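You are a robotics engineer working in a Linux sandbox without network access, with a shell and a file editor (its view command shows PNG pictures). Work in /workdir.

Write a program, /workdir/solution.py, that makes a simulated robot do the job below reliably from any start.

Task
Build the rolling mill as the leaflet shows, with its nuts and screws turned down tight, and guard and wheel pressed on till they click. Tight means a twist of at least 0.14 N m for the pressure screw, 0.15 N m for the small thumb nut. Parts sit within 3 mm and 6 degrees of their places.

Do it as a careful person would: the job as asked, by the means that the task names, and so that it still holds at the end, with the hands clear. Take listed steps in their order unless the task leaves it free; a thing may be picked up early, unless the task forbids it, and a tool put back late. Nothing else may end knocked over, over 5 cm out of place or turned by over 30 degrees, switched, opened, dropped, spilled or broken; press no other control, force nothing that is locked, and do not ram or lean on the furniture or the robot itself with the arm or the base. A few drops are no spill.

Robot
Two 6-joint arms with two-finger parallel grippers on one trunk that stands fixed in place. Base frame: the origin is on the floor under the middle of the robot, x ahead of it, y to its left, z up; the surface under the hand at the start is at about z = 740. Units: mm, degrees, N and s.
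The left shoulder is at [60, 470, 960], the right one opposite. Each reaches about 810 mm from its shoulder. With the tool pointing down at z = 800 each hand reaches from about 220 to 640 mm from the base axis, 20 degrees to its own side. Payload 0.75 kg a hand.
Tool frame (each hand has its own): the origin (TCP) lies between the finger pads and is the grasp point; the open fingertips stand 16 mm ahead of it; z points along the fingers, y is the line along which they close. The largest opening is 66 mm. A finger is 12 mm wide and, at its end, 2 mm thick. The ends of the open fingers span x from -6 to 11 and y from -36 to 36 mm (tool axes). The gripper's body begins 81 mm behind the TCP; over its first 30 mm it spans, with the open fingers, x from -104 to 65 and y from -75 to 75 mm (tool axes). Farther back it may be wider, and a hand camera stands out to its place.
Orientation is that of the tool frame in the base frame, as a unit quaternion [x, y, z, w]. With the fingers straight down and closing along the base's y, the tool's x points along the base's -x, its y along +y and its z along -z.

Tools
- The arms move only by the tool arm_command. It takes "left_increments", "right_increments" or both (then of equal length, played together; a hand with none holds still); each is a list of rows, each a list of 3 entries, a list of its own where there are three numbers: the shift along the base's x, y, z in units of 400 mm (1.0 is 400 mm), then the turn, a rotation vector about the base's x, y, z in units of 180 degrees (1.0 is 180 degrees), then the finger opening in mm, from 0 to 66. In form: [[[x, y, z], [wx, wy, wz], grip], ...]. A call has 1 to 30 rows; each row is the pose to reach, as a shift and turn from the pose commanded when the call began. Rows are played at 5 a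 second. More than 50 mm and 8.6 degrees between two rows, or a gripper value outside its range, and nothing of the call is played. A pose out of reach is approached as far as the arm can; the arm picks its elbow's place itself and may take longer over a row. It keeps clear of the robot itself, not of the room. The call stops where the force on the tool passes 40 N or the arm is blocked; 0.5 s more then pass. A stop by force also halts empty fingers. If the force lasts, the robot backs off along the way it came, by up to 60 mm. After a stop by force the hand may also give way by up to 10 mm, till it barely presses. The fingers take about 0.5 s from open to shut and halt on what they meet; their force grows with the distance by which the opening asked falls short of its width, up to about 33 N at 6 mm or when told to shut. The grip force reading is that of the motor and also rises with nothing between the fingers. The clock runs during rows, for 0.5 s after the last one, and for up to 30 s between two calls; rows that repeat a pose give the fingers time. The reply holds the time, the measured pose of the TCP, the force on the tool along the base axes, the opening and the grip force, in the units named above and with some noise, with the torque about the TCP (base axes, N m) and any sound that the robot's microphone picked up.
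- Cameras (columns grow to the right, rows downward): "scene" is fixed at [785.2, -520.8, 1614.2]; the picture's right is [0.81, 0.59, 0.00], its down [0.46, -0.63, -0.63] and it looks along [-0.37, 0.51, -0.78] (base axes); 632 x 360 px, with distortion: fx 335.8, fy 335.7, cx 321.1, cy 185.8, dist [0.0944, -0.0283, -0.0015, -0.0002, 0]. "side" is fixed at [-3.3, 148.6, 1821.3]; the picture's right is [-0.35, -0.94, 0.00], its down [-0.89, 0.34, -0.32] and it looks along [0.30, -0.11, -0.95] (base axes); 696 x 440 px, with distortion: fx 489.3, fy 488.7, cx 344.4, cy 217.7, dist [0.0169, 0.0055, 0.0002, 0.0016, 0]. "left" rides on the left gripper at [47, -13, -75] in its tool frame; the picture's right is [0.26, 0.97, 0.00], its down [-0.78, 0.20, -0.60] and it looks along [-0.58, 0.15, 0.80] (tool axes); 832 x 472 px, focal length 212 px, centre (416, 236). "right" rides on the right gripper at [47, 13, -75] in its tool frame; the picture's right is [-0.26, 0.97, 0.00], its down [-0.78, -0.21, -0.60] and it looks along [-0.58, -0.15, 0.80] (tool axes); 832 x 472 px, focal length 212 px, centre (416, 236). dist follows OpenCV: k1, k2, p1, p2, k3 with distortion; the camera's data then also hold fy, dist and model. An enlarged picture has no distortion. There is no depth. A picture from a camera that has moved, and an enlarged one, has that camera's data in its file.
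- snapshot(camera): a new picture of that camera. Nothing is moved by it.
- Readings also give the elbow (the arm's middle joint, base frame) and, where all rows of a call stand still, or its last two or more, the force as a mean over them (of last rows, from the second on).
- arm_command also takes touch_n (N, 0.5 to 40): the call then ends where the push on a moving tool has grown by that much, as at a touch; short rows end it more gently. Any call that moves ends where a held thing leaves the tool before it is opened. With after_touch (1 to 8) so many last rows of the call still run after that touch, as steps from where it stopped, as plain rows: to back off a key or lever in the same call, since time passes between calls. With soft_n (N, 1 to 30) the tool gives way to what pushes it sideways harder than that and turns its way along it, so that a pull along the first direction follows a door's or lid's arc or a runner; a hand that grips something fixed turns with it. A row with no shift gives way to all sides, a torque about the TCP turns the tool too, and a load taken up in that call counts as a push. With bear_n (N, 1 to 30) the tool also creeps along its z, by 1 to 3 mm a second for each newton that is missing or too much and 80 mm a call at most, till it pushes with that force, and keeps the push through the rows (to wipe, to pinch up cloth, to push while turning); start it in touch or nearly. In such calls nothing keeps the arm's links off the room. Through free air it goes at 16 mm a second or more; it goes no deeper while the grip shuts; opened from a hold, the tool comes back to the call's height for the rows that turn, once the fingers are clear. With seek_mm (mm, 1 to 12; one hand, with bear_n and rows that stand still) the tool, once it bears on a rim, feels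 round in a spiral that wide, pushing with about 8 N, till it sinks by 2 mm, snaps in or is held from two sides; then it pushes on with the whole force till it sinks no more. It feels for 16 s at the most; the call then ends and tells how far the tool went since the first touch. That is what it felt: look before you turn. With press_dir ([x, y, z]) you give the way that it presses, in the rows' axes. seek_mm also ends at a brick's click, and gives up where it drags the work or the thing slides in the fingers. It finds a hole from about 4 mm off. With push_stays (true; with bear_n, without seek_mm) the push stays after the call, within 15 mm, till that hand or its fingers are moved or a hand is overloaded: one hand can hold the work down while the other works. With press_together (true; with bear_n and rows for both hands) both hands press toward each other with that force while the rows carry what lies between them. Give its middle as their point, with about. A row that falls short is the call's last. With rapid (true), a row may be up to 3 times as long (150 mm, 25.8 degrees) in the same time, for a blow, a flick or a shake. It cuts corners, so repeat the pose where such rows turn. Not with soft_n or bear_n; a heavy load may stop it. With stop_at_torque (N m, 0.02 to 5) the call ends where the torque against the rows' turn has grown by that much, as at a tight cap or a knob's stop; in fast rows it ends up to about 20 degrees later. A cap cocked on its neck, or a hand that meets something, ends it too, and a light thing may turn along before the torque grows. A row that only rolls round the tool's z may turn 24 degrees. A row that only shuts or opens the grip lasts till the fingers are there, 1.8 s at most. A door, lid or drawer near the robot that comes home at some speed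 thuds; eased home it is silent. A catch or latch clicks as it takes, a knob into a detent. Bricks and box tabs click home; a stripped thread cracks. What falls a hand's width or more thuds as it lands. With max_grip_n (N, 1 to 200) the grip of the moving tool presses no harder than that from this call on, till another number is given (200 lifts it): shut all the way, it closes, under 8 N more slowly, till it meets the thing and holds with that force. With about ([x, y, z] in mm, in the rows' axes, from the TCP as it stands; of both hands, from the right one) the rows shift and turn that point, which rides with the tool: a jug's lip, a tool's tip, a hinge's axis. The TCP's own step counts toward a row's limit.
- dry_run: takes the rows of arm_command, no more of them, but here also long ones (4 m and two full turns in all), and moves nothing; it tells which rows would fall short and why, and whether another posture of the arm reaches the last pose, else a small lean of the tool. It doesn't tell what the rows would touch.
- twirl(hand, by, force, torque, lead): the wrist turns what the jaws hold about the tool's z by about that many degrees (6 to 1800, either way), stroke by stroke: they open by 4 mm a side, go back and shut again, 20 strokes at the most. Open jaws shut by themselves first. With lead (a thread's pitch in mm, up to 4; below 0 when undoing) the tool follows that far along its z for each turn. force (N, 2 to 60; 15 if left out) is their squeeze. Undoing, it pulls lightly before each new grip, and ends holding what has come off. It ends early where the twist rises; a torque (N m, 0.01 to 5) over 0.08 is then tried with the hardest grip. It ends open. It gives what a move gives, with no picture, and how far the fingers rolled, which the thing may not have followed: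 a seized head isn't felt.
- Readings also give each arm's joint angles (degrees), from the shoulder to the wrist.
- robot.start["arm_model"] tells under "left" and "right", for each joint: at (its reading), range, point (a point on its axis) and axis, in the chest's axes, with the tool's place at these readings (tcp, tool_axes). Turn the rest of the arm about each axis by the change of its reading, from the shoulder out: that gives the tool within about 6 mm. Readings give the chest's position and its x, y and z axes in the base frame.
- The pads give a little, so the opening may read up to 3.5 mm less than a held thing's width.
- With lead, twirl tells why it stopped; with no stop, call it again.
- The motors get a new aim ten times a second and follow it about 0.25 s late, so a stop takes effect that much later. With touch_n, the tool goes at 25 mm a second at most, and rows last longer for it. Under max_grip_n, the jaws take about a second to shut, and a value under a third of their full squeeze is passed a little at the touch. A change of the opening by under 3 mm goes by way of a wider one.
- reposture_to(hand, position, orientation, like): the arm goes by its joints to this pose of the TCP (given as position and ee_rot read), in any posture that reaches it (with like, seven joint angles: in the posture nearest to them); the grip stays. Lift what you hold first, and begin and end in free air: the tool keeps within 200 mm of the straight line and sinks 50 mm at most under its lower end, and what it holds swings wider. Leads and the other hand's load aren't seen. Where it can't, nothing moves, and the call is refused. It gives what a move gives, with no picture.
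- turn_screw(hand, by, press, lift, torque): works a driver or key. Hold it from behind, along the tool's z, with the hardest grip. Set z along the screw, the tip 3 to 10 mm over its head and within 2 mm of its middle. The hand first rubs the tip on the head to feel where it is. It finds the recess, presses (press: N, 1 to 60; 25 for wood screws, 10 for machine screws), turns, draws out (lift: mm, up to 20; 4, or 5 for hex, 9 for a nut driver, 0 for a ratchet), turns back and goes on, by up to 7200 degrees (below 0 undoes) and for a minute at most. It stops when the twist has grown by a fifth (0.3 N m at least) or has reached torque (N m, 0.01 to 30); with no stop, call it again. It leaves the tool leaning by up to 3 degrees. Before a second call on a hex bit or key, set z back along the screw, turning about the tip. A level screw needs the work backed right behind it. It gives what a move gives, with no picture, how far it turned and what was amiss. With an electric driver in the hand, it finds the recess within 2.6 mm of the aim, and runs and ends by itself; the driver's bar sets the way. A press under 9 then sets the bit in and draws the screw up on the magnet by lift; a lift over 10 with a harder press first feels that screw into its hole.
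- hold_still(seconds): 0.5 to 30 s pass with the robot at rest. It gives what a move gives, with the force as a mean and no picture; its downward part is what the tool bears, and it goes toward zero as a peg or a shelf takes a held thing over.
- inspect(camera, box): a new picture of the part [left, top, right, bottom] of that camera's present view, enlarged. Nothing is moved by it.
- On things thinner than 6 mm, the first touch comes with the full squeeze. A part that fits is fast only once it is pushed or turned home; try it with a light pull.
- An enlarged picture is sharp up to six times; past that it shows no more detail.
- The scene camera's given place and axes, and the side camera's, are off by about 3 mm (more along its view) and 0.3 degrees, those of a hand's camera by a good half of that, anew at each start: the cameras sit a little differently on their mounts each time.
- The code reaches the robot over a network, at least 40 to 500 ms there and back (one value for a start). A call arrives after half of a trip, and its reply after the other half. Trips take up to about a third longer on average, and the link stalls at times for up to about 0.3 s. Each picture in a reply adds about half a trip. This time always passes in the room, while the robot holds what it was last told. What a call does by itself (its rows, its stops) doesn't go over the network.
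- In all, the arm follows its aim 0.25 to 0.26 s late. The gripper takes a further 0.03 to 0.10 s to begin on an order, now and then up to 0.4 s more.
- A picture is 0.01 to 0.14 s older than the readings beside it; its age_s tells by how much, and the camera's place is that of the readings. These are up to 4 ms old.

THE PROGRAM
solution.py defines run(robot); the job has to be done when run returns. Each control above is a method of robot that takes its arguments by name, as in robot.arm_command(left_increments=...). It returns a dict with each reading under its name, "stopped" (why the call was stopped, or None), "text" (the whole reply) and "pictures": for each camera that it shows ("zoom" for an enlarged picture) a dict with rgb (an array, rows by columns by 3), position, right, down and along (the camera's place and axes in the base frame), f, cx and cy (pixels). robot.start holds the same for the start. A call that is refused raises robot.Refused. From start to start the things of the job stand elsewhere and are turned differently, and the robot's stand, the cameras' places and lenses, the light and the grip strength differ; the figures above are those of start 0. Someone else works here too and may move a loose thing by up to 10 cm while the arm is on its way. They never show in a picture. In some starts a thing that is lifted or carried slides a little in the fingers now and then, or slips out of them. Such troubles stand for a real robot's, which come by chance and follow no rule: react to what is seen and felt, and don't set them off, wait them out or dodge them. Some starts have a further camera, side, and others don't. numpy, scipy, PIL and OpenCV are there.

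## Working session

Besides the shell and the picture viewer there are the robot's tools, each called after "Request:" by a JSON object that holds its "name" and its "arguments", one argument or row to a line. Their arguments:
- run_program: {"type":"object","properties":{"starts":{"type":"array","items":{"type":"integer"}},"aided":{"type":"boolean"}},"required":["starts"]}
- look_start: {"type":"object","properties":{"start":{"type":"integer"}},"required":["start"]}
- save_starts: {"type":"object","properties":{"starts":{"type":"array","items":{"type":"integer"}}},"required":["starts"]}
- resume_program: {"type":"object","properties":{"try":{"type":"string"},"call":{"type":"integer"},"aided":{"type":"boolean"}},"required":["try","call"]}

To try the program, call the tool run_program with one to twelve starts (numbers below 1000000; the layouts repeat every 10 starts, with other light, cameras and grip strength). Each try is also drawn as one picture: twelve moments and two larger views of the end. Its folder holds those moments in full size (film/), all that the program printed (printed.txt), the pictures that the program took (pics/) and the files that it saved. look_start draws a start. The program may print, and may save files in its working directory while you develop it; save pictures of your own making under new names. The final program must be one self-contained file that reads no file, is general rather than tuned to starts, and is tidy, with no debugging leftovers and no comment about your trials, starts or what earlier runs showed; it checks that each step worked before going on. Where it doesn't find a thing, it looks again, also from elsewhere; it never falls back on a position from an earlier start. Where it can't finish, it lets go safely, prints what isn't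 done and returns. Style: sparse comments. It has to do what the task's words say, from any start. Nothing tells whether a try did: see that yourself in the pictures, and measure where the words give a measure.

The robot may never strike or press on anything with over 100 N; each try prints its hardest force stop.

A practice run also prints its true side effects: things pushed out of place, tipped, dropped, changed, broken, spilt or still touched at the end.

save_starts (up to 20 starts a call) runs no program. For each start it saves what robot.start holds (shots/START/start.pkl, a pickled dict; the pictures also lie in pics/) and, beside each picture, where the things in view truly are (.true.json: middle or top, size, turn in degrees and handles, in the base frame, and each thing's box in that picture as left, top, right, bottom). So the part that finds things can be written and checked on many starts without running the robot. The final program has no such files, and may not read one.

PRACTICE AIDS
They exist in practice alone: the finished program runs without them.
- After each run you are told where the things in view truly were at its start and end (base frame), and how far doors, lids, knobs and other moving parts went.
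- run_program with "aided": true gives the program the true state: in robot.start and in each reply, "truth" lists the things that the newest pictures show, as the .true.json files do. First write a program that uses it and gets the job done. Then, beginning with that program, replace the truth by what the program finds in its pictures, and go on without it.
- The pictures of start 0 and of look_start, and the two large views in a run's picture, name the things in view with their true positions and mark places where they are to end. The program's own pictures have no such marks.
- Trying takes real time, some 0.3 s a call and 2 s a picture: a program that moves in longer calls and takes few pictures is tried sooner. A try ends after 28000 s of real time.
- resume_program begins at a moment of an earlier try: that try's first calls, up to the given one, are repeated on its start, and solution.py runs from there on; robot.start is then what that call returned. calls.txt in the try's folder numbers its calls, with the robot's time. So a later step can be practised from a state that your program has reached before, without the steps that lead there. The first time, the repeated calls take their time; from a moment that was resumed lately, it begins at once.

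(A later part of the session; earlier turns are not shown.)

```bash
cd /workdir; cat src/42_survey.py src/50_plan.py
```

```text
    def spot(self, view, within=520):
        """Identifies whatever has a part's colour in a whole view and is not yet accounted for."""
        ground = view.ground(np.dstack(np.mgrid[:472, :832][::-1]), TABLE + 10)
        near = (ground[..., 0] > 200) & (norm(ground - view.pose[:3, 3], axis=2) < within)
        masks = colours(view)
        for colour in ('red', 'grey', 'dark', 'brass', 'copper'):
            kinds = [SCREW, YOKE] if colour == 'dark' else [k for k in KINDS if k.colour == colour]
            tried = np.zeros(near.shape, bool)
            for _ in range(12):
                open_to = near & ~tried & view.uncovered(self.sure_things(), 3)
                blob = next((b for b in blobs(masks[colour] & open_to, 12) if part_sized(view, b, masks)), None)
                if blob is None:
                    break
                pixels, place = np.argwhere(blob)[:, ::-1], ground[blob].mean(0)
                tried |= blob
                if not self.missing() and any(norm(place - at) < 25 for shade, at in self.decoys if shade == colour):
                    continue
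                slack = 14 * view.scale(place)
                zoom = view.arm.zoom(np.r_[pixels - slack, pixels + slack])
                part = self.identify(zoom, colour, carried_over(grown(blob, 1), view, zoom), kinds)
                log('  spot', colour, place, part and (part.kind.name, part.quality, part.middle))  # DEV
                if part:
                    tried = tried & ~blob | (view.silhouette(part.thing) > 0)
                    self.enter(part)
                else:
                    self.decoys.append((colour, place))

    def sure_things(self):
        return self.things(but=[part for part in self.parts if part.quality < 0.58], boards=False)

    def identify(self, view, colour, region, kinds):
        others, mask = self.sure_things(), colours(view)[colour]
        blob = (mask > 0) & region & view.uncovered(others)
        part = recognise(view, mask, blob, kinds, others) if blob.sum() > 50 else None
        if part is None or view.silhouette(part.thing)[blob].mean() < 0.1:
            return None
        if part.kind in (LONG, SHORT):
            part.kind = roller_kind(view.arm.close_up(LONG.shape, part.pose), part.pose)
        return part if part.kind else None

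    def enter(self, part):
        """Adds a sighting to the parts, as a new one or as a second view of a known one."""
        rivals = [other for other in self.parts if other.seat is None and other.same_as(part)]
        if not rivals:
            part.ground()
        best = max(rivals + [part], key=lambda p: p.quality + p.examined)
        for other in rivals + [part]:
            if other is not best and other.kind is best.kind and not best.examined:
                best.correct(other.middle - best.middle, other.spread)
        self.parts = [other for other in self.parts if other not in rivals] + [best]

    def missing(self):
        """The kinds of which some parts are not found."""
        return [kind for kind in KINDS
                if sum(p.kind is kind and p.quality > 0.47 for p in self.parts) < kind.count]

    def weed(self):
        """Keeps the likeliest parts of each kind."""
        self.parts = [part for kind in KINDS for part in
                      sorted((p for p in self.parts if p.kind is kind), key=lambda p: -p.quality)[:kind.count]]

    def lose(self, part):
        log('lost', part.kind.name, part.middle)  # DEV
        self.parts.remove(part)
        self.traces.append(part.middle)

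    def overview(self, arm, x, y, pitch, yaw=0):
        T = shift(x, -y * arm.sign, TABLE + 255) @ turn(Z, yaw * arm.sign) @ turn(Y, -pitch) @ DOWN
        if arm.strain(T) == np.inf:
            return
        self.travel(arm, T, opening=OPEN, rest=2)
        view = arm.snapshot()
        if arm.table_hue is None:
            arm.table_hue = table_hue(view)
        self.overviews.append(view)
        self.spot(view)

    def survey(self):
        for arm in self.arms[::-1]:
            for x, pitch in ((400, 0), (255, 0), (490, 14), (500, 32)):
                self.overview(arm, x, 270, pitch)
        self.chart()
        self.seek()
        self.chart()

    def seek(self, kinds=KINDS):
        """Looks from more and more places until the parts of those kinds are accounted for."""
        places = [(400, 270, 0), (255, 270, 0), (470, 270, 14), (480, 270, 32), (330, 90, 5, 40),
                  (440, 110, 25, 40), (270, 470, 0), (440, 470, 8), (540, 450, 25), (250, 90, 0, 40),
                  (380, 300, 10, 60), (380, 300, 10, -60)]
        for place, arm in itertools.product(places[4:] + places[:4], self.arms):
            if not set(kinds) & set(self.missing()):
                return
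            self.overview(arm, *place)

    def track(self):
        """Looks, from several sides, round the places where parts have gone astray."""
        while self.traces:
            point, unlike = np.r_[self.traces.pop()[:2], TABLE + 15], []
            arms = sorted(self.arms, key=lambda arm: norm(point - arm.shoulder) - 150 * (arm is self.busy))
            for arm, distance in zip(np.repeat(arms, (3, 2)), (260, 230, 300, 260, 230)):
                if self.missing() and self.look(arm, point, distance, unlike=unlike):
                    view = arm.snapshot()
                    unlike.append(point - view.pose[:3, 3])
                    self.update(view, 480)

    def chart(self):
        """Works out the boards' places, the table's extent, and what else stands on it."""
        self.weed()
        masks = [colours(view) for view in self.overviews]
        wood = charted(self.overviews, [m['wood'] for m in masks], TABLE + 8) > 0.3
        outlines = [cv2.minAreaRect(CELLS[blob].astype('f4')) for blob in blobs(grown(grown(wood, -2), 2), 1200)[:3]]
        poses = [shift(*centre, TABLE) @ turn(Z, slant + k * 90) for centre, _, slant in outlines for k in range(4)]
        self.boards = []
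        for shape, kind, holder in zip(BOARDS, (LONG, WHEEL), ((35, 5, 33), (90, -92, 56))):
            for part in [part for part in self.parts if part.kind is kind][:bool(poses)]:
                T = min(poses, key=lambda T: norm(apply(T, holder) - part.middle))
                views = sorted(self.overviews, key=lambda v: -v.edges(shape, T)[3] * v.scale(T[:3, 3]))
                fit = Fit(shape, T, views[:1], 14, self.things(boards=False), prior=ON_TABLE)
                log('board', fit.score, fit.seen, step_between(T, fit.pose), fit.pose[:3, 3], heading(fit.pose))  # DEV
                self.boards.append((shape, levelled(fit.pose)))
        bare = [grown(grown(m['table'], -1), 1) | ~view.uncovered(self.things(), 3)
                for view, m in zip(self.overviews, masks)]
        clear = blobs(grown(grown(charted(self.overviews, bare, TABLE) > 0.45, -2), 2), 1)[0]
        top = np.zeros(clear.shape, 'u1')
        footprint(top, CELLS[clear], 1, CELL)
        self.inland = CELL * cv2.distanceTransform(grown(top, 1), cv2.DIST_L2, 5)
        unknown = grown(grown((top.cumsum(0) > 3) & ~clear, -7), 7)
        rise = np.zeros(unknown.shape, 'f4')
        for k in range(1, len(rise)):
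            rise[k] = unknown[k] * np.clip(rise[k - 1] + 1.8 * CELL, 15, 260)
        self.backdrop = TABLE + rise

    def floor(self, points):
        """The height of the table, or of a board, under each point."""
        heights = np.full(len(points), TABLE)
        for shape, T in self.boards:
            heights[(abs(apply(inv(T), points)[:, :2]) < shape.solids[0].max(0)[:2]).all(1)] += 8.6
        return heights

    def bedded(self, part):
        """A part's pose without the few mm by which it seems to float or to sink into its floor."""
        corners = apply(part.pose, part.kind.shape.corners)
        gap = (corners[:, 2] - self.floor(corners)).min()
        return shift(0, 0, -gap if abs(gap) < 6 else 0) @ part.pose

    def examine(self, arm, part, reach=12, least=0.33):
        """Measures a loose part anew from where the hand is; False if it is not there."""
        kind, others = part.kind, self.things(but=[part], boards=False)
        view = arm.close_up(kind.shape, part.pose, reach)
        mask, outline = colours(view)[kind.colour], view.silhouette(part.thing)
        blob = (grown(outline, reach * view.scale(part.middle) / 3) & mask & view.uncovered(others)) > 0
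        if blob.sum() < 50:
            return False
        lowest = apply(part.pose, kind.shape.corners)[:, 2].min()
        fits = search(kind.shape, view, mask, blob, [placed(part.pose, 0)], others, 1, lowest)
        fits.append(Fit(kind.shape, part.pose, [view], reach / 2, others))
        fit = max(fits, key=lambda fit: likeness(kind, fit, view, mask, others))
        seen = Part(kind, fit.pose, likeness(kind, fit, view, mask, others), view)
        if seen.quality < 0.58:
            again = recognise(view, mask, blob, [kind], others)
            seen = again if again and again.quality > 1.1 * seen.quality else seen
        log('  examine', kind.name, seen.quality, np.array(getattr(fit, 'info', 0)), step_between(part.pose, seen.pose, kind.shape.centre))  # DEV
        show(view, [seen.thing], others)  # DEV
        if seen.quality < least:
            return False
        part.pose, part.spread, part.quality, part.examined = seen.pose, seen.spread, max(seen.quality, 0.6), True
        return True

    def update(self, view, within):
        """Takes in what has gone from the nearer part of a whole view, and what has come into it."""
        masks = colours(view)
        for part in [p for p in self.parts if p.seat is None and norm(p.middle - view.pose[:3, 3]) < within]:
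            corners = apply(part.pose, part.kind.shape.corners)
            if view.sees(corners, self.things(but=[part], boards=False)).mean() > 0.9:
                body = view.silhouette(part.thing)
                if masks[part.kind.colour][grown(body, 7 * view.scale(part.middle)) > 0].sum() < 0.12 * body.sum():
                    self.lose(part)
        self.spot(view, within)

    def review(self, arm, target):
        """Measures anew what stands close to a part that is about to be grasped."""
        for part in [p for p in self.parts if p is not target and p.seat is None]:
            corners = apply(part.pose, part.kind.shape.corners)
            close = target.kind.shape.distance(apply(inv(target.pose), corners)).min() < 30
            if close and arm.sees(corners).mean() > 0.7:
                self.examine(arm, part, least=0.5)
        self.update(arm.snapshot(), 260)

    def sight_frame(self, arm, focus, load=(), reach=6):
        """The frame's pose as this hand's camera has it, with most weight on the given points of it."""
        others = self.things(but=[FRAME], boards=False) + list(load)
        views = [arm.snapshot(), arm.zoom(arm.pixels(apply(self.frame, focus)))]
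        fit = Fit(FRAME, self.frame, views[:1], reach, others, ON_TABLE)
        fit = Fit(FRAME, fit.pose, views, 1.5, others, ON_TABLE)
        log('  frame', fit.score, fit.seen, step_between(self.frame, fit.pose, np.mean(focus, 0)))  # DEV
        [show(view, [(FRAME, fit.pose)] + list(load), others) for view in views]  # DEV
        return fit


def levelled(T):
    return shift(*T[:2, 3], TABLE) @ turn(Z, heading(T))


def table_hue(view):
    ground = view.ground(np.dstack(np.mgrid[:472, :832][::-1]), TABLE)
    shades = hues(view, 1)[view.uncovered(margin=4) & (abs(ground[..., :2] - (480, 0)) < (140, 560)).all(2)]
    return np.median(shades[(shades[:, 0] < 0.03) & (shades[:, 1] > -0.12)], 0)


def blue(view):
    red, green, blue = np.moveaxis(np.log(cv2.GaussianBlur(view.rgb, (0, 0), 1.0) + 6.0), -1, 0)
    return ((blue - red > 0.3) & (blue - green > 0.12)).astype('f4')


# ---------------------------------------------------------------- planning

class Seat:
    """A part's place on the frame. It goes in along way: over travel, the last entry of it guided."""

    def __init__(self, kind, pose, travel, entry, early=0, way=-Z):
        self.kind, self.pose, self.way = kind, pose, way
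        self.travel, self.entry, self.early = travel, entry, early

    def short(self, distance):
        return shift(-self.way * distance) @ self.pose


CHEEKS = 45.5, -45.5
STEPS = [[Seat(HALF, shift(x, 0, 44), 70, 70, early=18) for x in CHEEKS],
         [Seat(LONG, shift(0, 0, 60), 71, 14)],
         [Seat(DOUBLE, shift(x, 0, 60), 54, 54, early=12) for x in CHEEKS],
         [Seat(SHORT, shift(0, 0, 93.2), 38, 14)],
         [Seat(HALF, shift(x, 0, 109.2) @ UPENDED, 21, 21, early=12) for x in CHEEKS],
         [Seat(FEED, shift(0, 58 * side, 16), 20, 20) for side in SIGNS],
         [Seat(GUARD, shift(-70.6, 0, 16), 96, 10)],
         [Seat(YOKE, shift(x, 0, 114), 27, 27, early=8) for x in CHEEKS],
         [Seat(NUT, shift(x, 34 * side, 128), 13, 13) for x in CHEEKS for side in SIGNS],
         [Seat(SCREW, shift(x, 0, 109.2), 22.3, 22.3) for x in CHEEKS],
         [Seat(WHEEL, shift(83, 0, 60), 15, 15, way=-X)]]
SEATS = sum(STEPS, [])

# Tool poses in the wheel's axes with the edges of the fingertips, that far apart, on the hub's face.
HUB_GAP = 16.5
HUB_PUSHES = np.concatenate([shift(7.5, 0, 0) @ turn(X, np.arange(-60, 61, 15)) @ turn(Y, slant) @ DOWN
                             @ turn(Z, spin) @ shift(-edge, 0, -16)
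                             for slant in (45, 55, 65) for spin, edge in ((0, 10), (180, -6))])

TRANSFER = 7.0
# How much wider than the part the jaws open, the margin that they then keep sideways and below, and the cost.
LEEWAYS = (12, 4, 2, 0.0), (8, 2, 1.3, 1.5), (5, 1, 0.9, 4.0), (4, 0, -2.5, 12.0)


def crowding(terrain, tools, width, leeways):
    """The cost of what stands round each tool pose, and how far the jaws may open there."""
    cost, opening, left = np.full(len(tools), np.inf), np.zeros(len(tools)), np.arange(len(tools))
    left = left[terrain.room(tools, BODY_POINTS, 4 * leeways[-1][1] + 1) > leeways[-1][2] + 3]
    tight = 2.0 * (terrain.room(tools[left], BODY_POINTS, 12) < 10)
    for spare, margin, below, price in leeways[::-1]:
        gap = min(width + spare, OPEN)
        fits = terrain.room(tools[left], finger_skin(gap), margin) > below
        left, tight = left[fits], tight[fits]
        cost[left], opening[left] = price + tight, gap
    return cost, opening


class Holds:
    """For each grasp of a part at some pose: what it costs an arm, and the best of its twin tool poses.

    With a load, its own grasp is the only one, and may use up the reserves that planning keeps.
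    Askew, the hand comes turned by that much, and the part follows as the jaws shut.
    """

    def __init__(self, arm, kind, pose, terrain, back=40 * Z, early=0, every=1, near=None, load=None, askew=0):
        grasps, widths = (column[::every] for column in kind.grasps[:2])
        if load:
            grasps, widths = inv(load.hold)[None], np.array([load.width])
        tools = pose @ kind.twins[:, None] @ grasps
        cost = np.where(tools[..., 2, 2] < (0.1 if load else -0.1), np.maximum(tools[..., 2, 2] + 0.6, 0) * 6, np.inf)
        if askew:
            tools = placed(turn(Z, askew) @ tools, tools[..., :3, 3])
            cost += np.where(abs(tools[..., 2, 1]) < 0.25, 3 + abs(askew) / 5, np.inf)
            widths = np.minimum(widths + 20, OPEN - 5)
        if near is not None:
            cost[((tools[..., :3, :3] * near[:3, :3]).sum((2, 3)) < 2.85)] = np.inf
        for offset in (0 * back, back):
            able = cost < np.inf
            cost[able] += arm.strain(shift(offset) @ tools[able], 0 if load else 4) / 2
        if len(cost) > 8 and not load:
            cost[cost > np.sort(cost, 0)[7]] = np.inf
        if askew:
            able = np.nonzero(cost < np.inf)
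            fingers = (inv(pose) @ tools[able] @ shift(np.outer(side * (widths[able[1]] + 5) / 2, Y)) for side in SIGNS)
            near, far = (kind.shape.distance(apply(T, FINGER_POINTS[:150] * (1, side, 1))).min(1)
                         for side, T in zip(SIGNS, fingers))
            tools[able] = tools[able] @ shift(np.outer((far - near) / 2, Y))
            cost[able] += np.where(near + far > 4, 0, np.inf)
        room, opening, short = np.full(cost.shape, np.inf), np.zeros(cost.shape), np.zeros(cost.shape)
        for width, distance in itertools.product(np.unique(widths), np.linspace(0, early, early // 3 + 1)):
            able = np.nonzero((cost < np.inf) & (widths == width) & (room > distance / 4))
            price, gap = crowding(terrain, shift(unit(back) * distance) @ tools[able], width, LEEWAYS[:3 + bool(load)])
            better = price + distance / 4 < room[able]
            at = tuple(index[better] for index in able)
            room[at], opening[at], short[at] = price[better] + distance / 4, gap[better], distance
        best = np.argmin(cost + room, 0), np.arange(len(grasps))
        self.twin, self.askew = kind.twins[best[0]], askew
        self.cost, self.tool, self.opening, self.early = (cost + room)[best], tools[best], opening[best], short[best]


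def pickings(arm, kind, pose, terrain, **options):
    """The holds to pick a part up with: square on, unless those are poor."""
    holds = [Holds(arm, kind, pose, terrain, **options)]
    if holds[0].cost.min() > 7 and norm(pose[:3, 3] - arm.shoulder) < 860:
        holds += [Holds(arm, kind, pose, terrain, askew=askew, **options) for askew in (12, -12, 21, -21, 30, -30, 40, -40)]
    return min(holds, key=lambda holds: holds.cost.min())


class Planner:
    def __init__(self, scene):
        self.scene = scene

    def at_seat(self, arm, seat, terrain, frame=None, every=1, load=None):
        frame = self.scene.frame if frame is None else frame
        if seat.kind in THREADED:
            holds = Holds(arm, seat.kind, frame @ seat.short(seat.entry / 2), terrain, 25 * Z, 0, every, load=load)
            holds.cost[holds.tool[:, 2, 2] > (-0.985 if load else -0.999)] = np.inf
            return holds
        back = -frame[:3, :3] @ seat.way * (seat.travel + 20)
        return Holds(arm, seat.kind, frame @ seat.pose, terrain, back, seat.early, every, load=load)

    def free_spots(self, kind, terrain, avoid=None):
        """A few places on the bare table, spread over the ground that the arms reach."""
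        points = CELLS[::3, ::3].reshape(-1, 2)
        radius = kind.shape.radius
        room = sum((terrain.height(points, int(radius) + margin) < TABLE + height).astype(int)
                   for margin, height in ((3, 1), (10, 1), (25, 20), (45, 50), (75, 90)))
        able = ((terrain.height(points, int(radius) + 3) < TABLE + 1)
                & (sample(self.scene.inland, points) > radius + 20))
        if avoid is not None:
            able &= KDTree(avoid[:, :2]).query(points)[0] > radius + 25
            able &= Delaunay(avoid[avoid[:, 2] < TABLE + 1, :2]).find_simplex(points) < 0
        points, room = points[able], room[able]
        reach = np.transpose([norm(points - arm.shoulder[:2], axis=1) for arm in self.scene.arms])
        wishes = (520, 520), (470, 630), (630, 470), (545, 620), (620, 545), (440, 1100), (1100, 440)
        picks = {np.argmin((np.maximum(reach - wish, 0) ** 2).sum(1) / 900 - 2 * room
                           + np.abs(reach - 450).min(1) / 100) for wish in wishes if len(points)}
        return points[sorted(picks)]

    def stops(self, kind, terrain, avoid=None):
        """Poses in which a part can be set down on its way."""
        return [resting(kind.shape, turn(Z, yaw) @ rest, spot)
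                for spot in self.free_spots(kind, terrain, avoid)
                for rest, yaws in kind.rests[:kind.steady] for yaw in range(0, yaws, 30)]

    def route(self, part, seat, haul=None):
        """The cost of taking a part to its seat, the arm for the first leg, and where that leg ends.

        With a haul of the frame to come, the first leg ends on the table and clear of that haul.
        """
        kind, arms, terrain = part.kind, self.scene.arms, self.scene.terrain([part])
        pose = self.scene.bedded(part)
        poor, best, site = kind.grasps[2], (np.inf, None, None), (terrain, None)
        if haul is None:
            best = min(((np.min(pickings(arm, kind, pose, terrain).cost + poor + self.at_seat(arm, seat, *site).cost),
                         arm, seat) for arm in arms), key=lambda route: route[0])
            if best[0] < TRANSFER + 4:
                return best
            stops = self.stops(kind, terrain)
        else:
            site = Terrain(self.scene.backdrop, []), haul.end
            swept = np.r_[haul.swept, apply(haul.end, FRAME_RIM * 1.3)]
            stops = self.stops(kind, terrain, swept[swept[:, 2] < TABLE + 2 * kind.shape.radius + 15])
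        if not stops:
            return best
        every = len(poor) // 350 * 2 + 1
        poor = poor[::every]
        start = np.array([pickings(arm, kind, pose, terrain, every=every).cost + poor for arm in arms])
        end = np.array([self.at_seat(arm, seat, *site, every).cost + poor for arm in arms])
        halts = np.array([[Holds(arm, kind, T, terrain, every=every).cost for arm in arms] for T in stops])
        to_go = (halts + end).min((1, 2)) + TRANSFER
        onward = (halts + to_go[:, None, None]).min(0) + poor
        to_go = np.minimum(to_go, (halts + onward).min((1, 2)) + TRANSFER)
        totals = (halts + start).min(2) + np.minimum(to_go, np.inf if haul is None else 50)[:, None]
        stop, arm = np.unravel_index(totals.argmin(), totals.shape)
        return (totals.min(), arms[arm], stops[stop]) if totals.min() < best[0] else best
```

```bash
cd /workdir; cat src/60_work.py
```

```text
# ---------------------------------------------------------------- handling

class Load:
    """A part in a hand; hold is its pose in the tool's axes."""

    def __init__(self, arm, part, hold, width):
        self.arm, self.part, self.hold, self.width = arm, part, hold, width
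        self.kind, self.shape = part.kind, part.kind.shape

    @property
    def pose(self):
        return self.arm.pose @ self.hold

    @property
    def points(self):
        return apply(self.hold, self.shape.corners)

    @property
    def held(self):
        return -5 < self.arm.gap - self.width < 2.5

    def check(self):
        if not self.held:
            raise Trouble(f'the {self.kind.name} is not in the fingers')

    def measure(self, others):
        """Finds how the part really sits between the pads: it may have slid or swung there."""
        self.check()
        view = self.arm.close_up(self.shape, self.pose, 7)
        axes = np.kron(np.eye(2), view.tool[:3, :3])
        prior = axes @ np.diag(np.array([0.7, 4, 0.7, 3, 1, 2.5]) ** -2) @ axes.T
        fit = Fit(self.shape, self.pose, [view], 4, others, prior)
        if fit.score < 0.85 * self.kind.clearest:
            for slant, (x, z) in itertools.product((0, 9, -9, 20, -20), ((0, 0), (0, 6), (6, 2), (-6, 2))):
                rival = Fit(self.shape, view.tool @ shift(x, 0, z) @ turn(Y, slant) @ self.hold, [view], 5, others, prior)
                fit = rival if rival.score > fit.score + 0.04 and rival.seen > 0.8 * fit.seen else fit
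        log('  held', self.kind.name, fit.score, fit.seen, step_between(self.hold, inv(view.tool) @ fit.pose, self.shape.centre), self.arm.gap)  # DEV
        show(view, [(self.shape, fit.pose)], others)  # DEV
        self.hold = inv(view.tool) @ fit.pose


class Fitter:
    def __init__(self, robot):
        self.robot, self.scene = robot, Scene(robot)
        self.planner, self.load = Planner(self.scene), None
        self.fitted, self.clicked = {}, False
        _F.append(self)  # DEV

    def standoff(self, arm, tool, terrain, distance=45):
        """A pose behind the given one from which the open hand can look at the work."""
        for rise in range(0, 100, 10):
            T = arm.raised(tool @ shift(0, 0, -distance), tool[2, 3] - distance * tool[2, 2] + rise)
            if terrain.room(T, hand_points(OPEN), 10) > 8:
                break
        return T

    def pick(self, arm, part, onward):
        """Grasps and lifts a part, by the grasp that suits both where it lies and the onward costs."""
        scene, kind = self.scene, part.kind
        grasps, widths, poor = kind.grasps
        seen_from = None
        for _ in range(4):
            terrain, pose = scene.terrain([part]), scene.bedded(part)
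            holds = pickings(arm, kind, pose, terrain)
            if seen_from is not None:
                near = pickings(arm, kind, pose, terrain, near=seen_from)
                holds = near if (near.cost + poor + onward).min() < (holds.cost + poor + onward).min() + 2.5 else holds
            k = (holds.cost + poor + onward).argmin()
            if (holds.cost + onward)[k] == np.inf:
                raise Trouble(f'there is no grasp for the {kind.name}')
            tool = part.pose @ inv(pose) @ holds.tool[k]
            if seen_from is not None and near is holds:
                break
            scene.travel(arm, self.standoff(arm, tool, scene.terrain()), opening=OPEN, rest=3)
            if not scene.examine(arm, part):
                scene.lose(part)
                raise Trouble(f'the {kind.name} is not where it was')
            scene.review(arm, part)
            seen_from = tool
        log('pick', arm.name, kind.name, part.middle, 'cost', holds.cost[k], poor[k], onward[k], 'tilt', angle(tool[:3, 2], -Z), 'open', holds.opening[k], widths[k], 'askew', holds.askew)  # DEV
        way = tool[:3, 2]
        depth = 16 - apply(inv(tool) @ part.pose, kind.shape.corners)[:, 2].min()
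        arm.grip = holds.opening[k]
        arm.line(shift(-way * (min(depth, 22) + 12)) @ tool, 10, rest=2)
        if not arm.creep(tool, way, (0, 0, 10), 7):
            raise Trouble(f'the hand met something by the {kind.name}')
        load = Load(arm, part, inv(arm.pose) @ about(tool[:3, 3], turn(Z, holds.askew)) @ part.pose, widths[k])
        load.hold = shift(0, -(inv(arm.pose) @ tool)[1, 3], 0) @ load.hold
        arm.jaws(0)
        log('  gap', arm.gap, arm.force)  # DEV
        if not load.held:
            self.let_go(arm, holds.opening[k])
            raise Trouble(f'the fingers have missed the {kind.name}')
        self.load = load
        arm.line(shift(0, 0, 40) @ arm.goal, 10)
        load.check()
        return load

    def let_go(self, arm, opening, back=35, way=None):
        arm.jaws(opening)
        self.load = None
        arm.line(shift(-back * (arm.goal[:3, 2] if way is None else way)) @ arm.goal, 9, rest=2)

    def set_down(self, load, pose):
        arm, part, scene = load.arm, load.part, self.scene
        terrain = scene.terrain([part])
        for height in (22, 14):
            holds = Holds(arm, load.kind, pose, terrain, load=load)
            if holds.cost[0] == np.inf:
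                raise Trouble(f'the {load.kind.name} cannot be put down as it is held')
            if height > 20:
                scene.travel(arm, shift(0, 0, height) @ holds.tool[0], load.points, terrain, rest=3)
                load.measure(scene.things([part], boards=False))
        arm.line(shift(0, 0, height) @ holds.tool[0], 8, rest=1)
        if arm.creep(shift(0, 0, 3) @ holds.tool[0], -Z, load.hold[:3, 3], 6):
            arm.line(shift(0, 0, -6) @ arm.goal, 3, rest=1)
        log('set down', load.kind.name, step_between(holds.tool[0], arm.pose), arm.force)  # DEV
        if arm.pose[2, 3] > holds.tool[0, 2, 3] + 7:
            raise Trouble(f'something is in the way of putting the {load.kind.name} down')
        load.check()
        part.pose = load.pose
        self.let_go(arm, holds.opening[0])
        arm.jaws(OPEN)
        if not scene.examine(arm, part, 8):
            scene.lose(part)
            scene.track()

    def hover(self, load, seat):
        """Carries a part to just short of its seat; the seat's twin that it takes, and how it is let go."""
        arm, scene = load.arm, self.scene
        terrain = scene.terrain([load.part])
        for _ in range(3):
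            holds, before = self.planner.at_seat(arm, seat, terrain, load=load), load.hold
            if holds.cost[0] == np.inf:
                break
            T = scene.frame @ seat.short(seat.travel + 18) @ holds.twin[0] @ inv(load.hold)
            scene.travel(arm, T, load.points, terrain, rest=3)
            load.measure(scene.things([load.part], boards=False))
            if norm(step_between(before, load.hold, load.shape.centre)) < 6:
                return holds.twin[0], holds.opening[0], holds.early[0]
        raise Trouble(f'the {load.kind.name} cannot be fitted as it is held')

    def aim(self, load, seat, twin):
        """Measures part and frame in one camera; the tool's pose with the part seated, and the way in."""
        scene, arm = self.scene, load.arm
        load.part.pose = load.pose
        fit = scene.sight_frame(arm, apply(seat.short(seat.entry - 5), load.shape.centre * (1, 1, 0) + grid(28, 40, 12, 99)))
        if fit.score < 0.35:
            raise Trouble('the frame is not where it was')
        return fit.pose @ seat.pose @ twin @ inv(load.hold), fit.pose[:3, :3] @ seat.way

    def engage(self, load, seat, twin, depth):
        """Brings the part to its seat's mouth and in by depth; tries again where it lands on the rim."""
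        arm = load.arm
        before = None  # DEV
        for _ in range(5):
            tool, way = self.aim(load, seat, twin)
            if arm.creep(shift(-way * (seat.entry + 2)) @ tool, way, load.hold[:3, 3]):
                before = step_between(tool, arm.pose, load.hold[:3, 3])  # DEV
                arm.line(shift(way * (depth + 2)) @ arm.goal, 3, rest=1)
            left = (tool[:3, 3] - arm.pose[:3, 3]) @ way
            log('  engage', seat.kind.name, 'before', before, 'in', seat.entry - left, 'of', depth, step_between(tool, arm.pose, load.hold[:3, 3]), arm.force)  # DEV
            if seat.entry - left > depth - 4:
                return tool, way
            arm.line(shift(-way * (max(left, seat.entry) + 14)) @ tool, 6, rest=3)
            load.measure(self.scene.things([load.part], boards=False))
        raise Trouble(f'the {seat.kind.name} does not go in')

    def insert(self, load, seat):
        """Puts a part into its seat, or onto its thread, and lets go of it."""
        arm, part, kind = load.arm, load.part, seat.kind
        twin, opening, early = self.hover(load, seat)
        arm.clicked = False
        tool, way = self.engage(load, seat, twin, 5 if kind in THREADED else min(9, seat.entry - early))
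        if kind in THREADED:
            stroke = np.linspace(0, SPIN - arm.sign * arm.want[5], 16)[1:]
            axis = (tool @ load.hold)[:3, 3]
            arm.play(arm.joints(shift(np.outer(stroke / 360, way)) @ about(axis, turn(way, stroke)) @ arm.goal), rest=1)
        else:
            arm.line(shift(way * (-early or 2)) @ tool, 6, rest=2)
        if kind in (GUARD, WHEEL):
            arm.press(way, 16 if kind is GUARD else 4)
            arm.line(tool, 6)
        short = step_between(load.pose, tool @ load.hold)[3:] @ way
        log('  in', kind.name, 'early', early, 'short', short, step_between(tool, arm.pose, load.hold[:3, 3]), arm.force, arm.clicked)  # DEV
        load.check()
        if short > (seat.entry - 1.5 if kind in THREADED else early + 7) or kind is GUARD and not arm.clicked:
            arm.line(shift(-way * (seat.entry + 10)) @ tool, 6)
            raise Trouble(f'the {kind.name} does not go home')
        self.let_go(arm, opening, 25 if kind in THREADED else np.clip(seat.travel + 20, 45, 80), None if kind is WHEEL else way)
        part.seat, part.quality, self.fitted[seat] = seat.pose @ twin, 2, part
        arm.jaws(OPEN)
        self.clicked = arm.clicked
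        if kind not in (*THREADED, WHEEL, GUARD):
            self.check_home(arm, seat)

    def gauge(self, arm, seat):
        """The frame's pose in this hand's camera, and how far the part of a seat stands proud of it."""
        scene, part, shape = self.scene, self.fitted[seat], seat.kind.shape
        frame = scene.sight_frame(arm, apply(part.seat, shape.centre + grid(30, 40, 20, 99))).pose
        others = [(FRAME, frame)] + [(p.kind.shape, frame @ p.seat) for p in self.fitted.values() if p is not part]
        view = arm.close_up(shape, frame @ shift(-6 * seat.way) @ part.seat, 14)
        loose = abs(seat.way) + X * (seat.kind in (LONG, SHORT))
        axes = np.kron(np.eye(2), frame[:3, :3])
        prior = axes @ np.diag(np.r_[0.3, 0.3, 0.3, 3000 * (1 - loose)]) @ axes.T
        fits = [Fit(shape, frame @ shift(-rise * seat.way) @ part.seat, [view], 3.5, others, prior)
                for rise in np.arange(0, min(seat.entry, 20) + 5, 4)]
        fit = max(fits, key=lambda fit: fit.score)
        step = step_between(part.seat, inv(frame) @ fit.pose, shape.centre)
        show(view, [(shape, fit.pose)], others)  # DEV
        log('gauge', seat.kind.name, np.array([f.score for f in fits]), fit.seen, step, 'ray', angle(fit.pose[:3, 3] - view.pose[:3, 3], -Z))  # DEV
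        part.pose = fit.pose
        if fit.score < 0.4 * seat.kind.clearest:
            self.unseat(arm, seat)
        return frame, -step[3:] @ seat.way

    def check_home(self, arm, seat):
        if self.gauge(arm, seat)[1] > 4.5:
            self.unseat(arm, seat)

    def unseat(self, arm, seat):
        """A part that has not stayed in its seat counts as loose again."""
        log('UNSEAT', seat.kind.name); return  # DEV
        part = self.fitted.pop(seat)
        part.seat, part.quality = None, 0.6
        if not self.scene.examine(arm, part, least=0.45):
            self.scene.lose(part)
        raise Trouble(f'the {seat.kind.name} is not in its place')

    def wind_down(self, seat):
        """Turns a nut or screw on its thread with the wrist, grip after grip, till it is tight."""
        scene, part, (_, width, (knob,)) = self.scene, self.fitted[seat], seat.kind.pinches[0]
        grip, opening = shift(knob) @ DOWN @ shift(0, 0, -10), width + 11
        above = scene.frame @ seat.short(seat.entry + 20)
        tools = above @ grip @ turn(Z, SPINS)
        arm = min(scene.arms, key=lambda arm: arm.strain(tools, 0).min() + (arm is not scene.busy))
        grip = grip @ turn(Z, SPINS[abs(arm.joints(tools)[:, 5] - arm.want[5]).argmin()])
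        scene.travel(arm, above @ grip, opening=opening + 10, rest=3)
        frame, height = self.gauge(arm, seat)
        tool, snug, arm.grip = frame @ seat.pose @ grip, False, opening
        def say(what): log('  ', what, arm.reply['clock'], 'q7', arm.q[5], 'gap', arm.gap, 'F', arm.force, 'T', arm.torque[2], 'off', step_between(tool, arm.pose)[3:], 'lag', (arm.want - arm.q)[5])  # DEV
        arm.creep(shift(0, 0, height) @ tool, -Z, (0, 0, 10), 9)
        for _ in range(int(height) + 7):
            arm.roll(-SPIN, shift(0, 0, height) @ tool)
            arm.jaws(0)
            if not Load(arm, part, None, width).held:
                break
            if snug and self.tighten(arm):
                self.let_go(arm, opening, 35)
                arm.jaws(OPEN)
                if self.gauge(arm, seat)[1] > 4.5:
                    raise Trouble(f'the {seat.kind.name} has jammed on its way down')
                return
            height = max(height - 1.1, 0)
            snug = not arm.roll(SPIN, shift(0, 0, height) @ tool, stop_at_torque=0.1)
            say(f'stroke {height:.1f}')  # DEV
            arm.jaws(opening)
            arm.settle()
        self.let_go(arm, opening, 40)
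        raise Trouble(f'the {seat.kind.name} does not get tight')

    def tighten(self, arm):
        """Turns on slowly, for a quarter turn at most; True once the twist is well over that asked for."""
        twists, T = [], arm.goal
        for spin in np.arange(7, 92, 7) - SPIN:
            arm.roll(spin, T, 3, rest=2)
            twists.append(-arm.torque @ T[:3, 2])
            if len(twists) > 1 and min(twists[-2:]) > 0.2 and max(twists) > 0.24:
                break
        log('   twists', np.array(twists))  # DEV
        return max(twists) > 0.22

    def press_wheel(self, seat):
        """Presses on the hub with both fingertips."""
        scene = self.scene
        terrain, pushes = scene.terrain([p for p in scene.parts if p.kind in (WHEEL, LONG)]), seat.pose @ HUB_PUSHES
        tools, out = scene.frame @ pushes, shift(scene.frame[:3, 0] * 30)
        steep = np.where(terrain.room(tools, hand_points(HUB_GAP), 6) > 5, 5 * tools[:, 2, 2], np.inf)
        costs = [arm.strain(tools) + arm.strain(out @ tools) + steep
                 + (np.maximum(norm(arm.wrist(tools), axis=1) - 480, 0) / 40) ** 2 for arm in scene.arms]
        side, k = np.unravel_index(np.argmin(costs), (2, len(tools)))
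        log('press wheel', side, k, np.min(costs, 1), tools[k][:3, 2])  # DEV
        if costs[side][k] == np.inf:
            raise Trouble('no hand gets at the hub of the wheel')
        arm = scene.arms[side]
        scene.travel(arm, out @ tools[k], opening=HUB_GAP, rest=3)
        frame = scene.sight_frame(arm, grid((40, 95), 45, (20, 110), 99)).pose
        tool, way, arm.clicked = frame @ pushes[k], frame[:3, :3] @ seat.way, False
        arm.creep(shift(-way * 10) @ tool, way, (0, 0, 16))
        arm.line(tool, 3, rest=1)
        arm.press(way, 20)
        log('  pressed', step_between(tool, arm.pose), arm.force, arm.clicked)  # DEV
        arm.line(out @ tool, 8, rest=2)
        if not arm.clicked:
            self.gauge(arm, seat)
            raise Trouble('the wheel does not click')

    def fetch(self, seat):
        """Brings a part for the seat into a hand that can fit it."""
        scene, planner = self.scene, self.planner
        for _ in range(6):
            if all(part.seat is not None for part in scene.parts if part.kind is seat.kind):
                scene.seek([seat.kind])
            scene.weed()
            loose = [part for part in scene.parts if part.kind is seat.kind and part.seat is None]
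            routes = [(*planner.route(part, seat), part) for part in loose]
            cost, arm, end, part = min(routes, key=lambda route: route[0], default=(np.inf,) * 4)
            if cost == np.inf:
                raise Trouble(f'there is no way to bring a {seat.kind.name} to its place')
            terrain = scene.terrain([part])
            log('route', seat.kind.name, cost, arm.name, 'seat' if end is seat else end[:3, 3], arm.reply['clock'])  # DEV
            if end is seat:
                return self.pick(arm, part, planner.at_seat(arm, seat, terrain).cost)
            self.set_down(self.pick(arm, part, Holds(arm, part.kind, end, terrain).cost), end)
        raise Trouble(f'the {seat.kind.name} could not be brought to its place')

    def recover(self):
        """Gets the hand clear and empty after some trouble, and finds what has gone astray."""
        scene, load = self.scene, self.load
        if load and not load.held:
            load.part.pose = load.pose
            scene.lose(load.part)
            load = self.load = None
        if scene.busy:
            arm = scene.busy
            arm.line(arm.raised(arm.goal, min(arm.goal[2, 3] + 40, TABLE + 260)), 10, rest=3)
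            arm.settle()
        if load:
            self.put_aside(load)
        scene.track()

    def put_aside(self, load):
        terrain = self.scene.terrain([load.part])
        stops = self.planner.stops(load.kind, terrain)
        costs = [Holds(load.arm, load.kind, T, terrain, load=load).cost[0] + norm((T - load.pose)[:3, 3]) / 100 for T in stops]
        if min(costs, default=np.inf) == np.inf:
            raise Trouble(f'there is no place to put the {load.kind.name} down')
        self.set_down(load, stops[np.argmin(costs)])

    def persist(self, step, *details):
        """Does a step, anew each time that it goes wrong."""
        for attempt in range(5):
            try:
                if attempt:
                    self.recover()
                return step(*details)
            except Trouble as trouble:
                log('TROUBLE', trouble)  # DEV
                last = trouble
        raise last

    def fit(self, seat):
        if seat not in self.fitted:
            self.insert(self.fetch(seat), seat)
        if seat.kind in THREADED:
            self.wind_down(seat)
        elif seat.kind is WHEEL and not self.clicked:
            self.press_wheel(seat)

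    def bring_frame_near(self):
        scene = self.scene
        for _ in range(5):
            haul = self.planner.haul()
            if haul is None:
                return
            for part in haul.in_way:
                seat = next(seat for step in STEPS for seat in step if seat.kind is part.kind)
                cost, arm, end = self.planner.route(part, seat, haul)
                if cost == np.inf:
                    raise Trouble(f'the {part.kind.name} cannot be moved out of the way')
                self.set_down(self.pick(arm, part, Holds(arm, part.kind, end, scene.terrain([part])).cost), end)
            self.haul(haul)

    def haul(self, haul):
        """Both hands take a post and slide the frame along the table: it is too heavy for one."""
        scene = self.scene
        hands = sorted(zip(scene.arms, haul.grips), key=lambda hand: hand[0] is not scene.busy)
        for arm, grip in hands:
            scene.busy = arm
            scene.travel(arm, self.standoff(arm, scene.frame @ grip, scene.terrain()), opening=OPEN, rest=3)
            tool = scene.sight_frame(arm, grip[:3, 3] + grid(45, 45, 40, 99)).pose @ grip
            arm.grip = 44
            arm.line(tool @ shift(0, 0, -38), 10, rest=2)
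            if not arm.creep(tool, tool[:3, 2], stride=11):
                raise Trouble('the hand met something by the frame')
            arm.jaws(0)
            log('  gap', arm.gap, arm.force)  # DEV
        frames = blend(scene.frame, haul.end, int(norm(step_between(scene.frame, haul.end) / [3, 3, 3, 5, 5, 5])) + 1)
        paths = {arm: arm.joints(frames @ inv(scene.frame) @ arm.goal) for arm in scene.arms}
        for chunk in np.array_split(np.arange(len(frames)), len(frames) // 5 + 1):
            done = send({arm: arm.aims(paths[arm][chunk]) for arm in scene.arms})
            log('   haul', *[(step_between(arm.goal, arm.pose), arm.force, arm.gap) for arm in scene.arms])  # DEV
            if not done:
                break
        for arm in scene.arms:
            arm.relax()
        guess = levelled(arm.pose @ inv(haul.grips[1]))
        for arm, _ in hands:
            self.let_go(arm, 44, 45)
        scene.park(hands[0][0])
        scene.busy = arm
        arm.jaws(OPEN)
        scene.refind_frame(arm, [guess, haul.end])
```

```bash
cd /workdir; cat src/55_haul.py src/dev.py mains/m6.py; cat tools/t20.py
```

```text
    def frame_cost(self, frames):
        """How awkward the work is with the frame at each of these poses."""
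        def least(point, attitudes, prices):
            tools = frames[:, None] @ shift(point) @ np.concatenate([attitudes @ T for T in HALF_TURNS])
            return np.min([np.minimum(arm.strain(tools).min(1) + price, 12 + price + np.maximum(
                norm(arm.wrist(tools), axis=2).min(1) - 590, 0) / 4) for arm, price in zip(self.scene.arms, prices)], 0)

        upright = DOWN @ turn(Z, [0, 90])
        along = turn(X, [-15, 0, 15]) @ DOWN @ turn(Z, 90)
        cost = least((-7, 0, 130), turn(X, [-30, -15, 0, 15, 30]) @ DOWN, (0, 99)) * 2
        cost += least((98, 0, 60), turn(X, [-50, -35, 35, 50]) @ shift(0, 0, 55) @ along[1], (20, 0))
        for x in CHEEKS:
            cost += least((x, 0, 140), along, (0, 4)) * 2 + least((x, 0, 205), upright, (3, 0)) * 2
            cost += sum(least((x, 34 * side, 172), upright, (3, 0)) for side in SIGNS) * 2
        return cost

    def haul(self):
        """The move of the frame that makes the work easiest, or None if it stands well enough."""
        scene, (grips, apart) = self.scene, frame_grips()
        loose = [part for part in scene.parts if part.seat is None and part.kind not in (LONG, SHORT, WHEEL)]
        fixed, touched = scene.terrain(loose + [FRAME]), Bystanders(loose)
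        start = np.r_[scene.frame[:2, 3], heading(scene.frame)]
        moves = np.mgrid[300:561:13, -130:131:13, -45:46:15].reshape(3, -1).T - start * (1, 1, 0)
        x, y, yaw = (start + moves * np.linspace(0, 1, 7)[:, None, None]).T
        paths = shift(np.dstack([x, y, np.full(x.shape, TABLE)])) @ turn(Z, yaw)
        rims = apply(paths[:, 1:].astype('f4'), FRAME_RIM).reshape(len(paths), -1, 3)
        clear = ((fixed.height(rims, 9) < TABLE + 1).all(1)
                 & (sample(scene.inland, apply(paths[:, -1], FRAME_RIM * 0.8)) > 0).all(1))
        paths, rims, grazed = paths[clear], rims[clear], touched(rims[clear])
        effort = self.frame_cost(paths[:, -1]) + norm(moves[clear] / (60, 60, 20), axis=1)
        bound, hand = effort + TRANSFER * touched.count(grazed), hand_points(44)[::3].astype('f4')
        best = self.frame_cost(scene.frame[None])[0] - 5, None
        for k in np.argsort(bound)[:400]:
            if bound[k] > best[0]:
                break
            tools = paths[k] @ grips[:, None]
            hands = apply(tools.astype('f4'), hand).reshape(len(grips), -1, 3)
            walled = np.where((fixed.height(hands, 9) + 8 < hands[..., 2]).all(1), 0, np.inf)
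            left, right = (arm.strain(tools).max(1) + walled for arm in scene.arms)
            near = touched(hands)
            near = near[:, None] | near | grazed[k]
            total = np.where(apart, left[:, None] + right + TRANSFER * touched.count(near), np.inf) + effort[k]
            pair = np.unravel_index(total.argmin(), total.shape)
            if total[pair] < best[0]:
                best = total[pair], Haul(grips[list(pair)], paths[k, -1], np.concatenate([rims[k], *hands[list(pair)]]),
                                         touched.named(near[pair]))
        log('haul', best[0], 'stay', self.frame_cost(scene.frame[None]), best[1] and (self.frame_cost(best[1].end[None]), best[1].end[:2, 3], round(heading(best[1].end)), [p.kind.name for p in best[1].in_way], best[1].grips[:, :3, 2:].round(1).transpose(0, 2, 1).tolist()))  # DEV
        return best[1]


FRAME_RIM = np.concatenate([grid((-88, 64), (y, y), (0, 0), 12) for y in (-76, 76)]
                           + [grid((x, x), 76, (0, 0), 12) for x in (-88, 64)]).astype('f4')
Haul = collections.namedtuple('Haul', 'grips end swept in_way')


@functools.lru_cache
def frame_grips():
    """Tool poses on the frame that take a post low down from outside, and which pairs leave room for both hands."""
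    grips = []
    for a, b, tilt, spin in itertools.product(SIGNS, SIGNS, (38, 50, 62), HALF_TURNS):
        post = shift(a * 45.5, b * 31, 62)
        grips += [post @ turn(Y, a * tilt) @ DOWN @ spin, post @ turn(X, -b * tilt) @ DOWN @ turn(Z, 90) @ spin]
    grips = np.array([T for T in grips if FRAME.distance(apply(T, hand_points(44))).min() > 1.5])
    hands = [KDTree(apply(T, hand_points(44)[::3])) for T in grips]
    return grips, np.array([[not a.count_neighbors(b, 48) for a in hands] for b in hands])


class Bystanders:
    """Tells, as bits, which of some parts each set of points comes too near."""

    def __init__(self, parts):
        self.parts, self.bits = parts, 1 << np.arange(len(parts))
        self.chart, self.taller = np.zeros(CELLS.shape[:2], int), np.zeros(400, int)
        for part, bit in zip(parts, self.bits):
            corners, cells = apply(part.pose, part.kind.shape.corners), np.zeros(self.chart.shape, 'u1')
            footprint(cells, corners, 1, CELL)
            self.chart[grown(cells, 4) > 0] |= bit
            self.taller[:int(corners[:, 2].max() - TABLE) + 12] |= bit

    def __call__(self, points):
        heights = np.clip(points[..., 2] - TABLE, 0, 399).astype(int)
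        return np.bitwise_or.reduce(sample(self.chart, points) & self.taller[heights], 1)

    def count(self, bits):
        return (np.expand_dims(bits, -1) & self.bits > 0).sum(-1)

    def named(self, bits):
        return list(itertools.compress(self.parts, bits & self.bits))
import pickle, time
np.set_printoptions(linewidth=200, suppress=True, precision=2)
_LOG, TRACE, _F = [], [], []
def log(*a):
    if not _LOG: _LOG.append(open('log.txt', 'w'))
    print(*[f'{x:.2f}' if isinstance(x, (float, np.floating)) else re.sub(r'\s+', ' ', str(x)) for x in a], file=_LOG[0], flush=True)
def trace(arm, what, n):
    TRACE.append((arm.name, arm.reply['clock'], n, arm.q.copy(), arm.aim.copy(), arm.want.copy(), arm.slack.copy(), arm.force, arm.gap))
    if 'out of reach' in arm.reply['text']: log('SHORT', arm.name, arm.reply['clock'], arm.reply['text'].split('out of reach')[1][:200])
    for line in arm.reply['text'].split('\n'):
        if re.search('^heard', line, re.I): log('SOUND', arm.reply['clock'], line[:200])
    if arm.reply['stopped']: log('STOP', arm.name, arm.reply['clock'], arm.reply['stopped'], arm.force)
def keep(name, thing):
    pickle.dump(thing, open(name + '.pkl', 'wb'))

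_SHOWN = [0]
def show(view, things, others=()):
    im = ((view.rgb[:, :, ::-1] / 255.) ** .75 * 255).astype('u1').copy()
    for (sh, T), colour in zip(things, ((0, 255, 0), (255, 0, 255), (0, 255, 255)) * 9):
        for x, y in view.edges(sh, T, [o for o in others if o[1] is not T])[1]: cv2.circle(im, (int(x * 16), int(y * 16)), 13, colour, -1, cv2.LINE_AA, 4)
    _SHOWN[0] += 1; cv2.imwrite(f'o{_SHOWN[0]:03d}.jpg', im, [1, 88]); log(f'    [o{_SHOWN[0]:03d}]')

def save_state(f, name):
    sc = f.scene
    keep(name, dict(arms=[{k: v for k, v in a.__dict__.items() if k not in ('robot', 'reply')} for a in sc.arms], frames=sc.frames, sightings=sc.sightings,
                    parts=[(KINDS.index(p.kind), p.pose, p.quality, p.seat, p.spread) for p in sc.parts], boards=[(BOARDS.index(s), T) for s, T in sc.boards],
                    ncalls=getattr(f.robot, 'ncalls', 0), backdrop=sc.backdrop, inland=sc.inland, busy=sc.busy and sc.arms.index(sc.busy), decoys=sc.decoys,
                    fitted=[(SEATS.index(s), sc.parts.index(p)) for s, p in f.fitted.items()]))
    log('SAVED', name, 'clock', max(a.reply['clock'] for a in sc.arms), 'call', getattr(f.robot, 'ncalls', None))
def load_state(robot, path):
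    import types
    s = pickle.load(open(path, 'rb')); real = robot.start; robot.ncalls = s.get('ncalls', 0)
    f = Fitter(types.SimpleNamespace(start=pickle.load(open('/workdir/shots/0/start.pkl', 'rb')))); sc = f.scene; f.robot = sc.robot = robot
    for a, d in zip(sc.arms, s['arms']):
        a.__dict__.update(d); a.robot = robot; a.adrift = True
        if real and 'clock' in real: a.reply = real
    sc.frames, sc.sightings, sc.backdrop, sc.inland = s['frames'], s['sightings'], s['backdrop'], s['inland']
    sc.boards = [(BOARDS[k], T) for k, T in s['boards']]; sc.busy = None if s['busy'] is None else sc.arms[s['busy']]
    sc.decoys = s.get('decoys', [])
    for k, T, q, seat, spread in s['parts']:
        p = Part(KINDS[k], T, q, types.SimpleNamespace(pose=shift(400, 0, 1050))); p.seat, p.spread = seat, spread; p.quality = 2 if seat is not None else q; sc.parts.append(p)
    f.fitted = {SEATS[i]: sc.parts[j] for i, j in s.get('fitted', [])}
    return f
class Counting:
    """counts the calls, so that a saved state names the call to resume from"""
    def __init__(self, robot): self._r, self.ncalls, self.start, self.Refused = robot, 0, robot.start, robot.Refused
    def __getattr__(self, name):
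        def call(**k):
            self.ncalls += 1
            return getattr(self._r, name)(**k)
        return call
def guarded(fn):
    import traceback
    try: fn()
    except Exception:
        log('EXC', ' | '.join(l.strip() for l in traceback.format_exc().splitlines()[-7:] if '^^' not in l and '~~' not in l)); print(traceback.format_exc()[-200:])
    keep('trace', TRACE)
    for f in _F: save_state(f, 'end')


def run(robot):
    f=Fitter(Counting(robot)); sc=f.scene
    def go():
        for arm in sc.arms: sc.park(arm)
        spots=list(FRAME_SPOTS)
        for arm in sc.arms:
            sc.find_frame(arm,spots,moved=not sc.frames); sc.calibrate(arm); spots=[sc.frame[:2,3]]+spots
        sc.survey(); log('missing',[k.name for k in sc.missing()],[(p.kind.name[:5],p.middle.round().tolist(),round(float(p.quality),2)) for p in sc.parts])
        save_state(f,'surveyed')
        f.persist(f.bring_frame_near); save_state(f,'hauled')
        for i,seat in enumerate(SEATS):
            try: f.persist(f.fit,seat); log('DONE',i,seat.kind.name,max(a.reply['clock'] for a in sc.arms))
            except Trouble as t:
                log('FAILED',i,seat.kind.name,t); print('FAILED',i,t); f.recover()
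        sc.park(sc.busy)
    guarded(go)
from sv import *
S.Part  # lookalike evidence on survey views
out=[]; fn='/workdir/tools/svparts.pkl'
for n in map(int,sys.argv[1:]):
    d=rundirs(15)[n]; sc,c=arms_of(d)
    for v in strips(d,sc,c): sc.overviews.append(v); v.arm.q=v.joints; sc.spot(v)
    sc.weed()
    for p in sc.parts:
        if p.kind in LOOKALIKES:
            v=p.view; T=Fit(p.kind.shape,p.pose,[v],4,sc.things([p],boards=False)).pose
            out.append((n,KINDS.index(p.kind),T,p.quality,dict(rgb=v.rgb,f=v.f,centre=v.centre,tool=v.tool,pose=v.pose,hue=v.arm.table_hue)))
pickle.dump(out,open(f'/workdir/tools/svparts{sys.argv[1]}.pkl','wb'))
```

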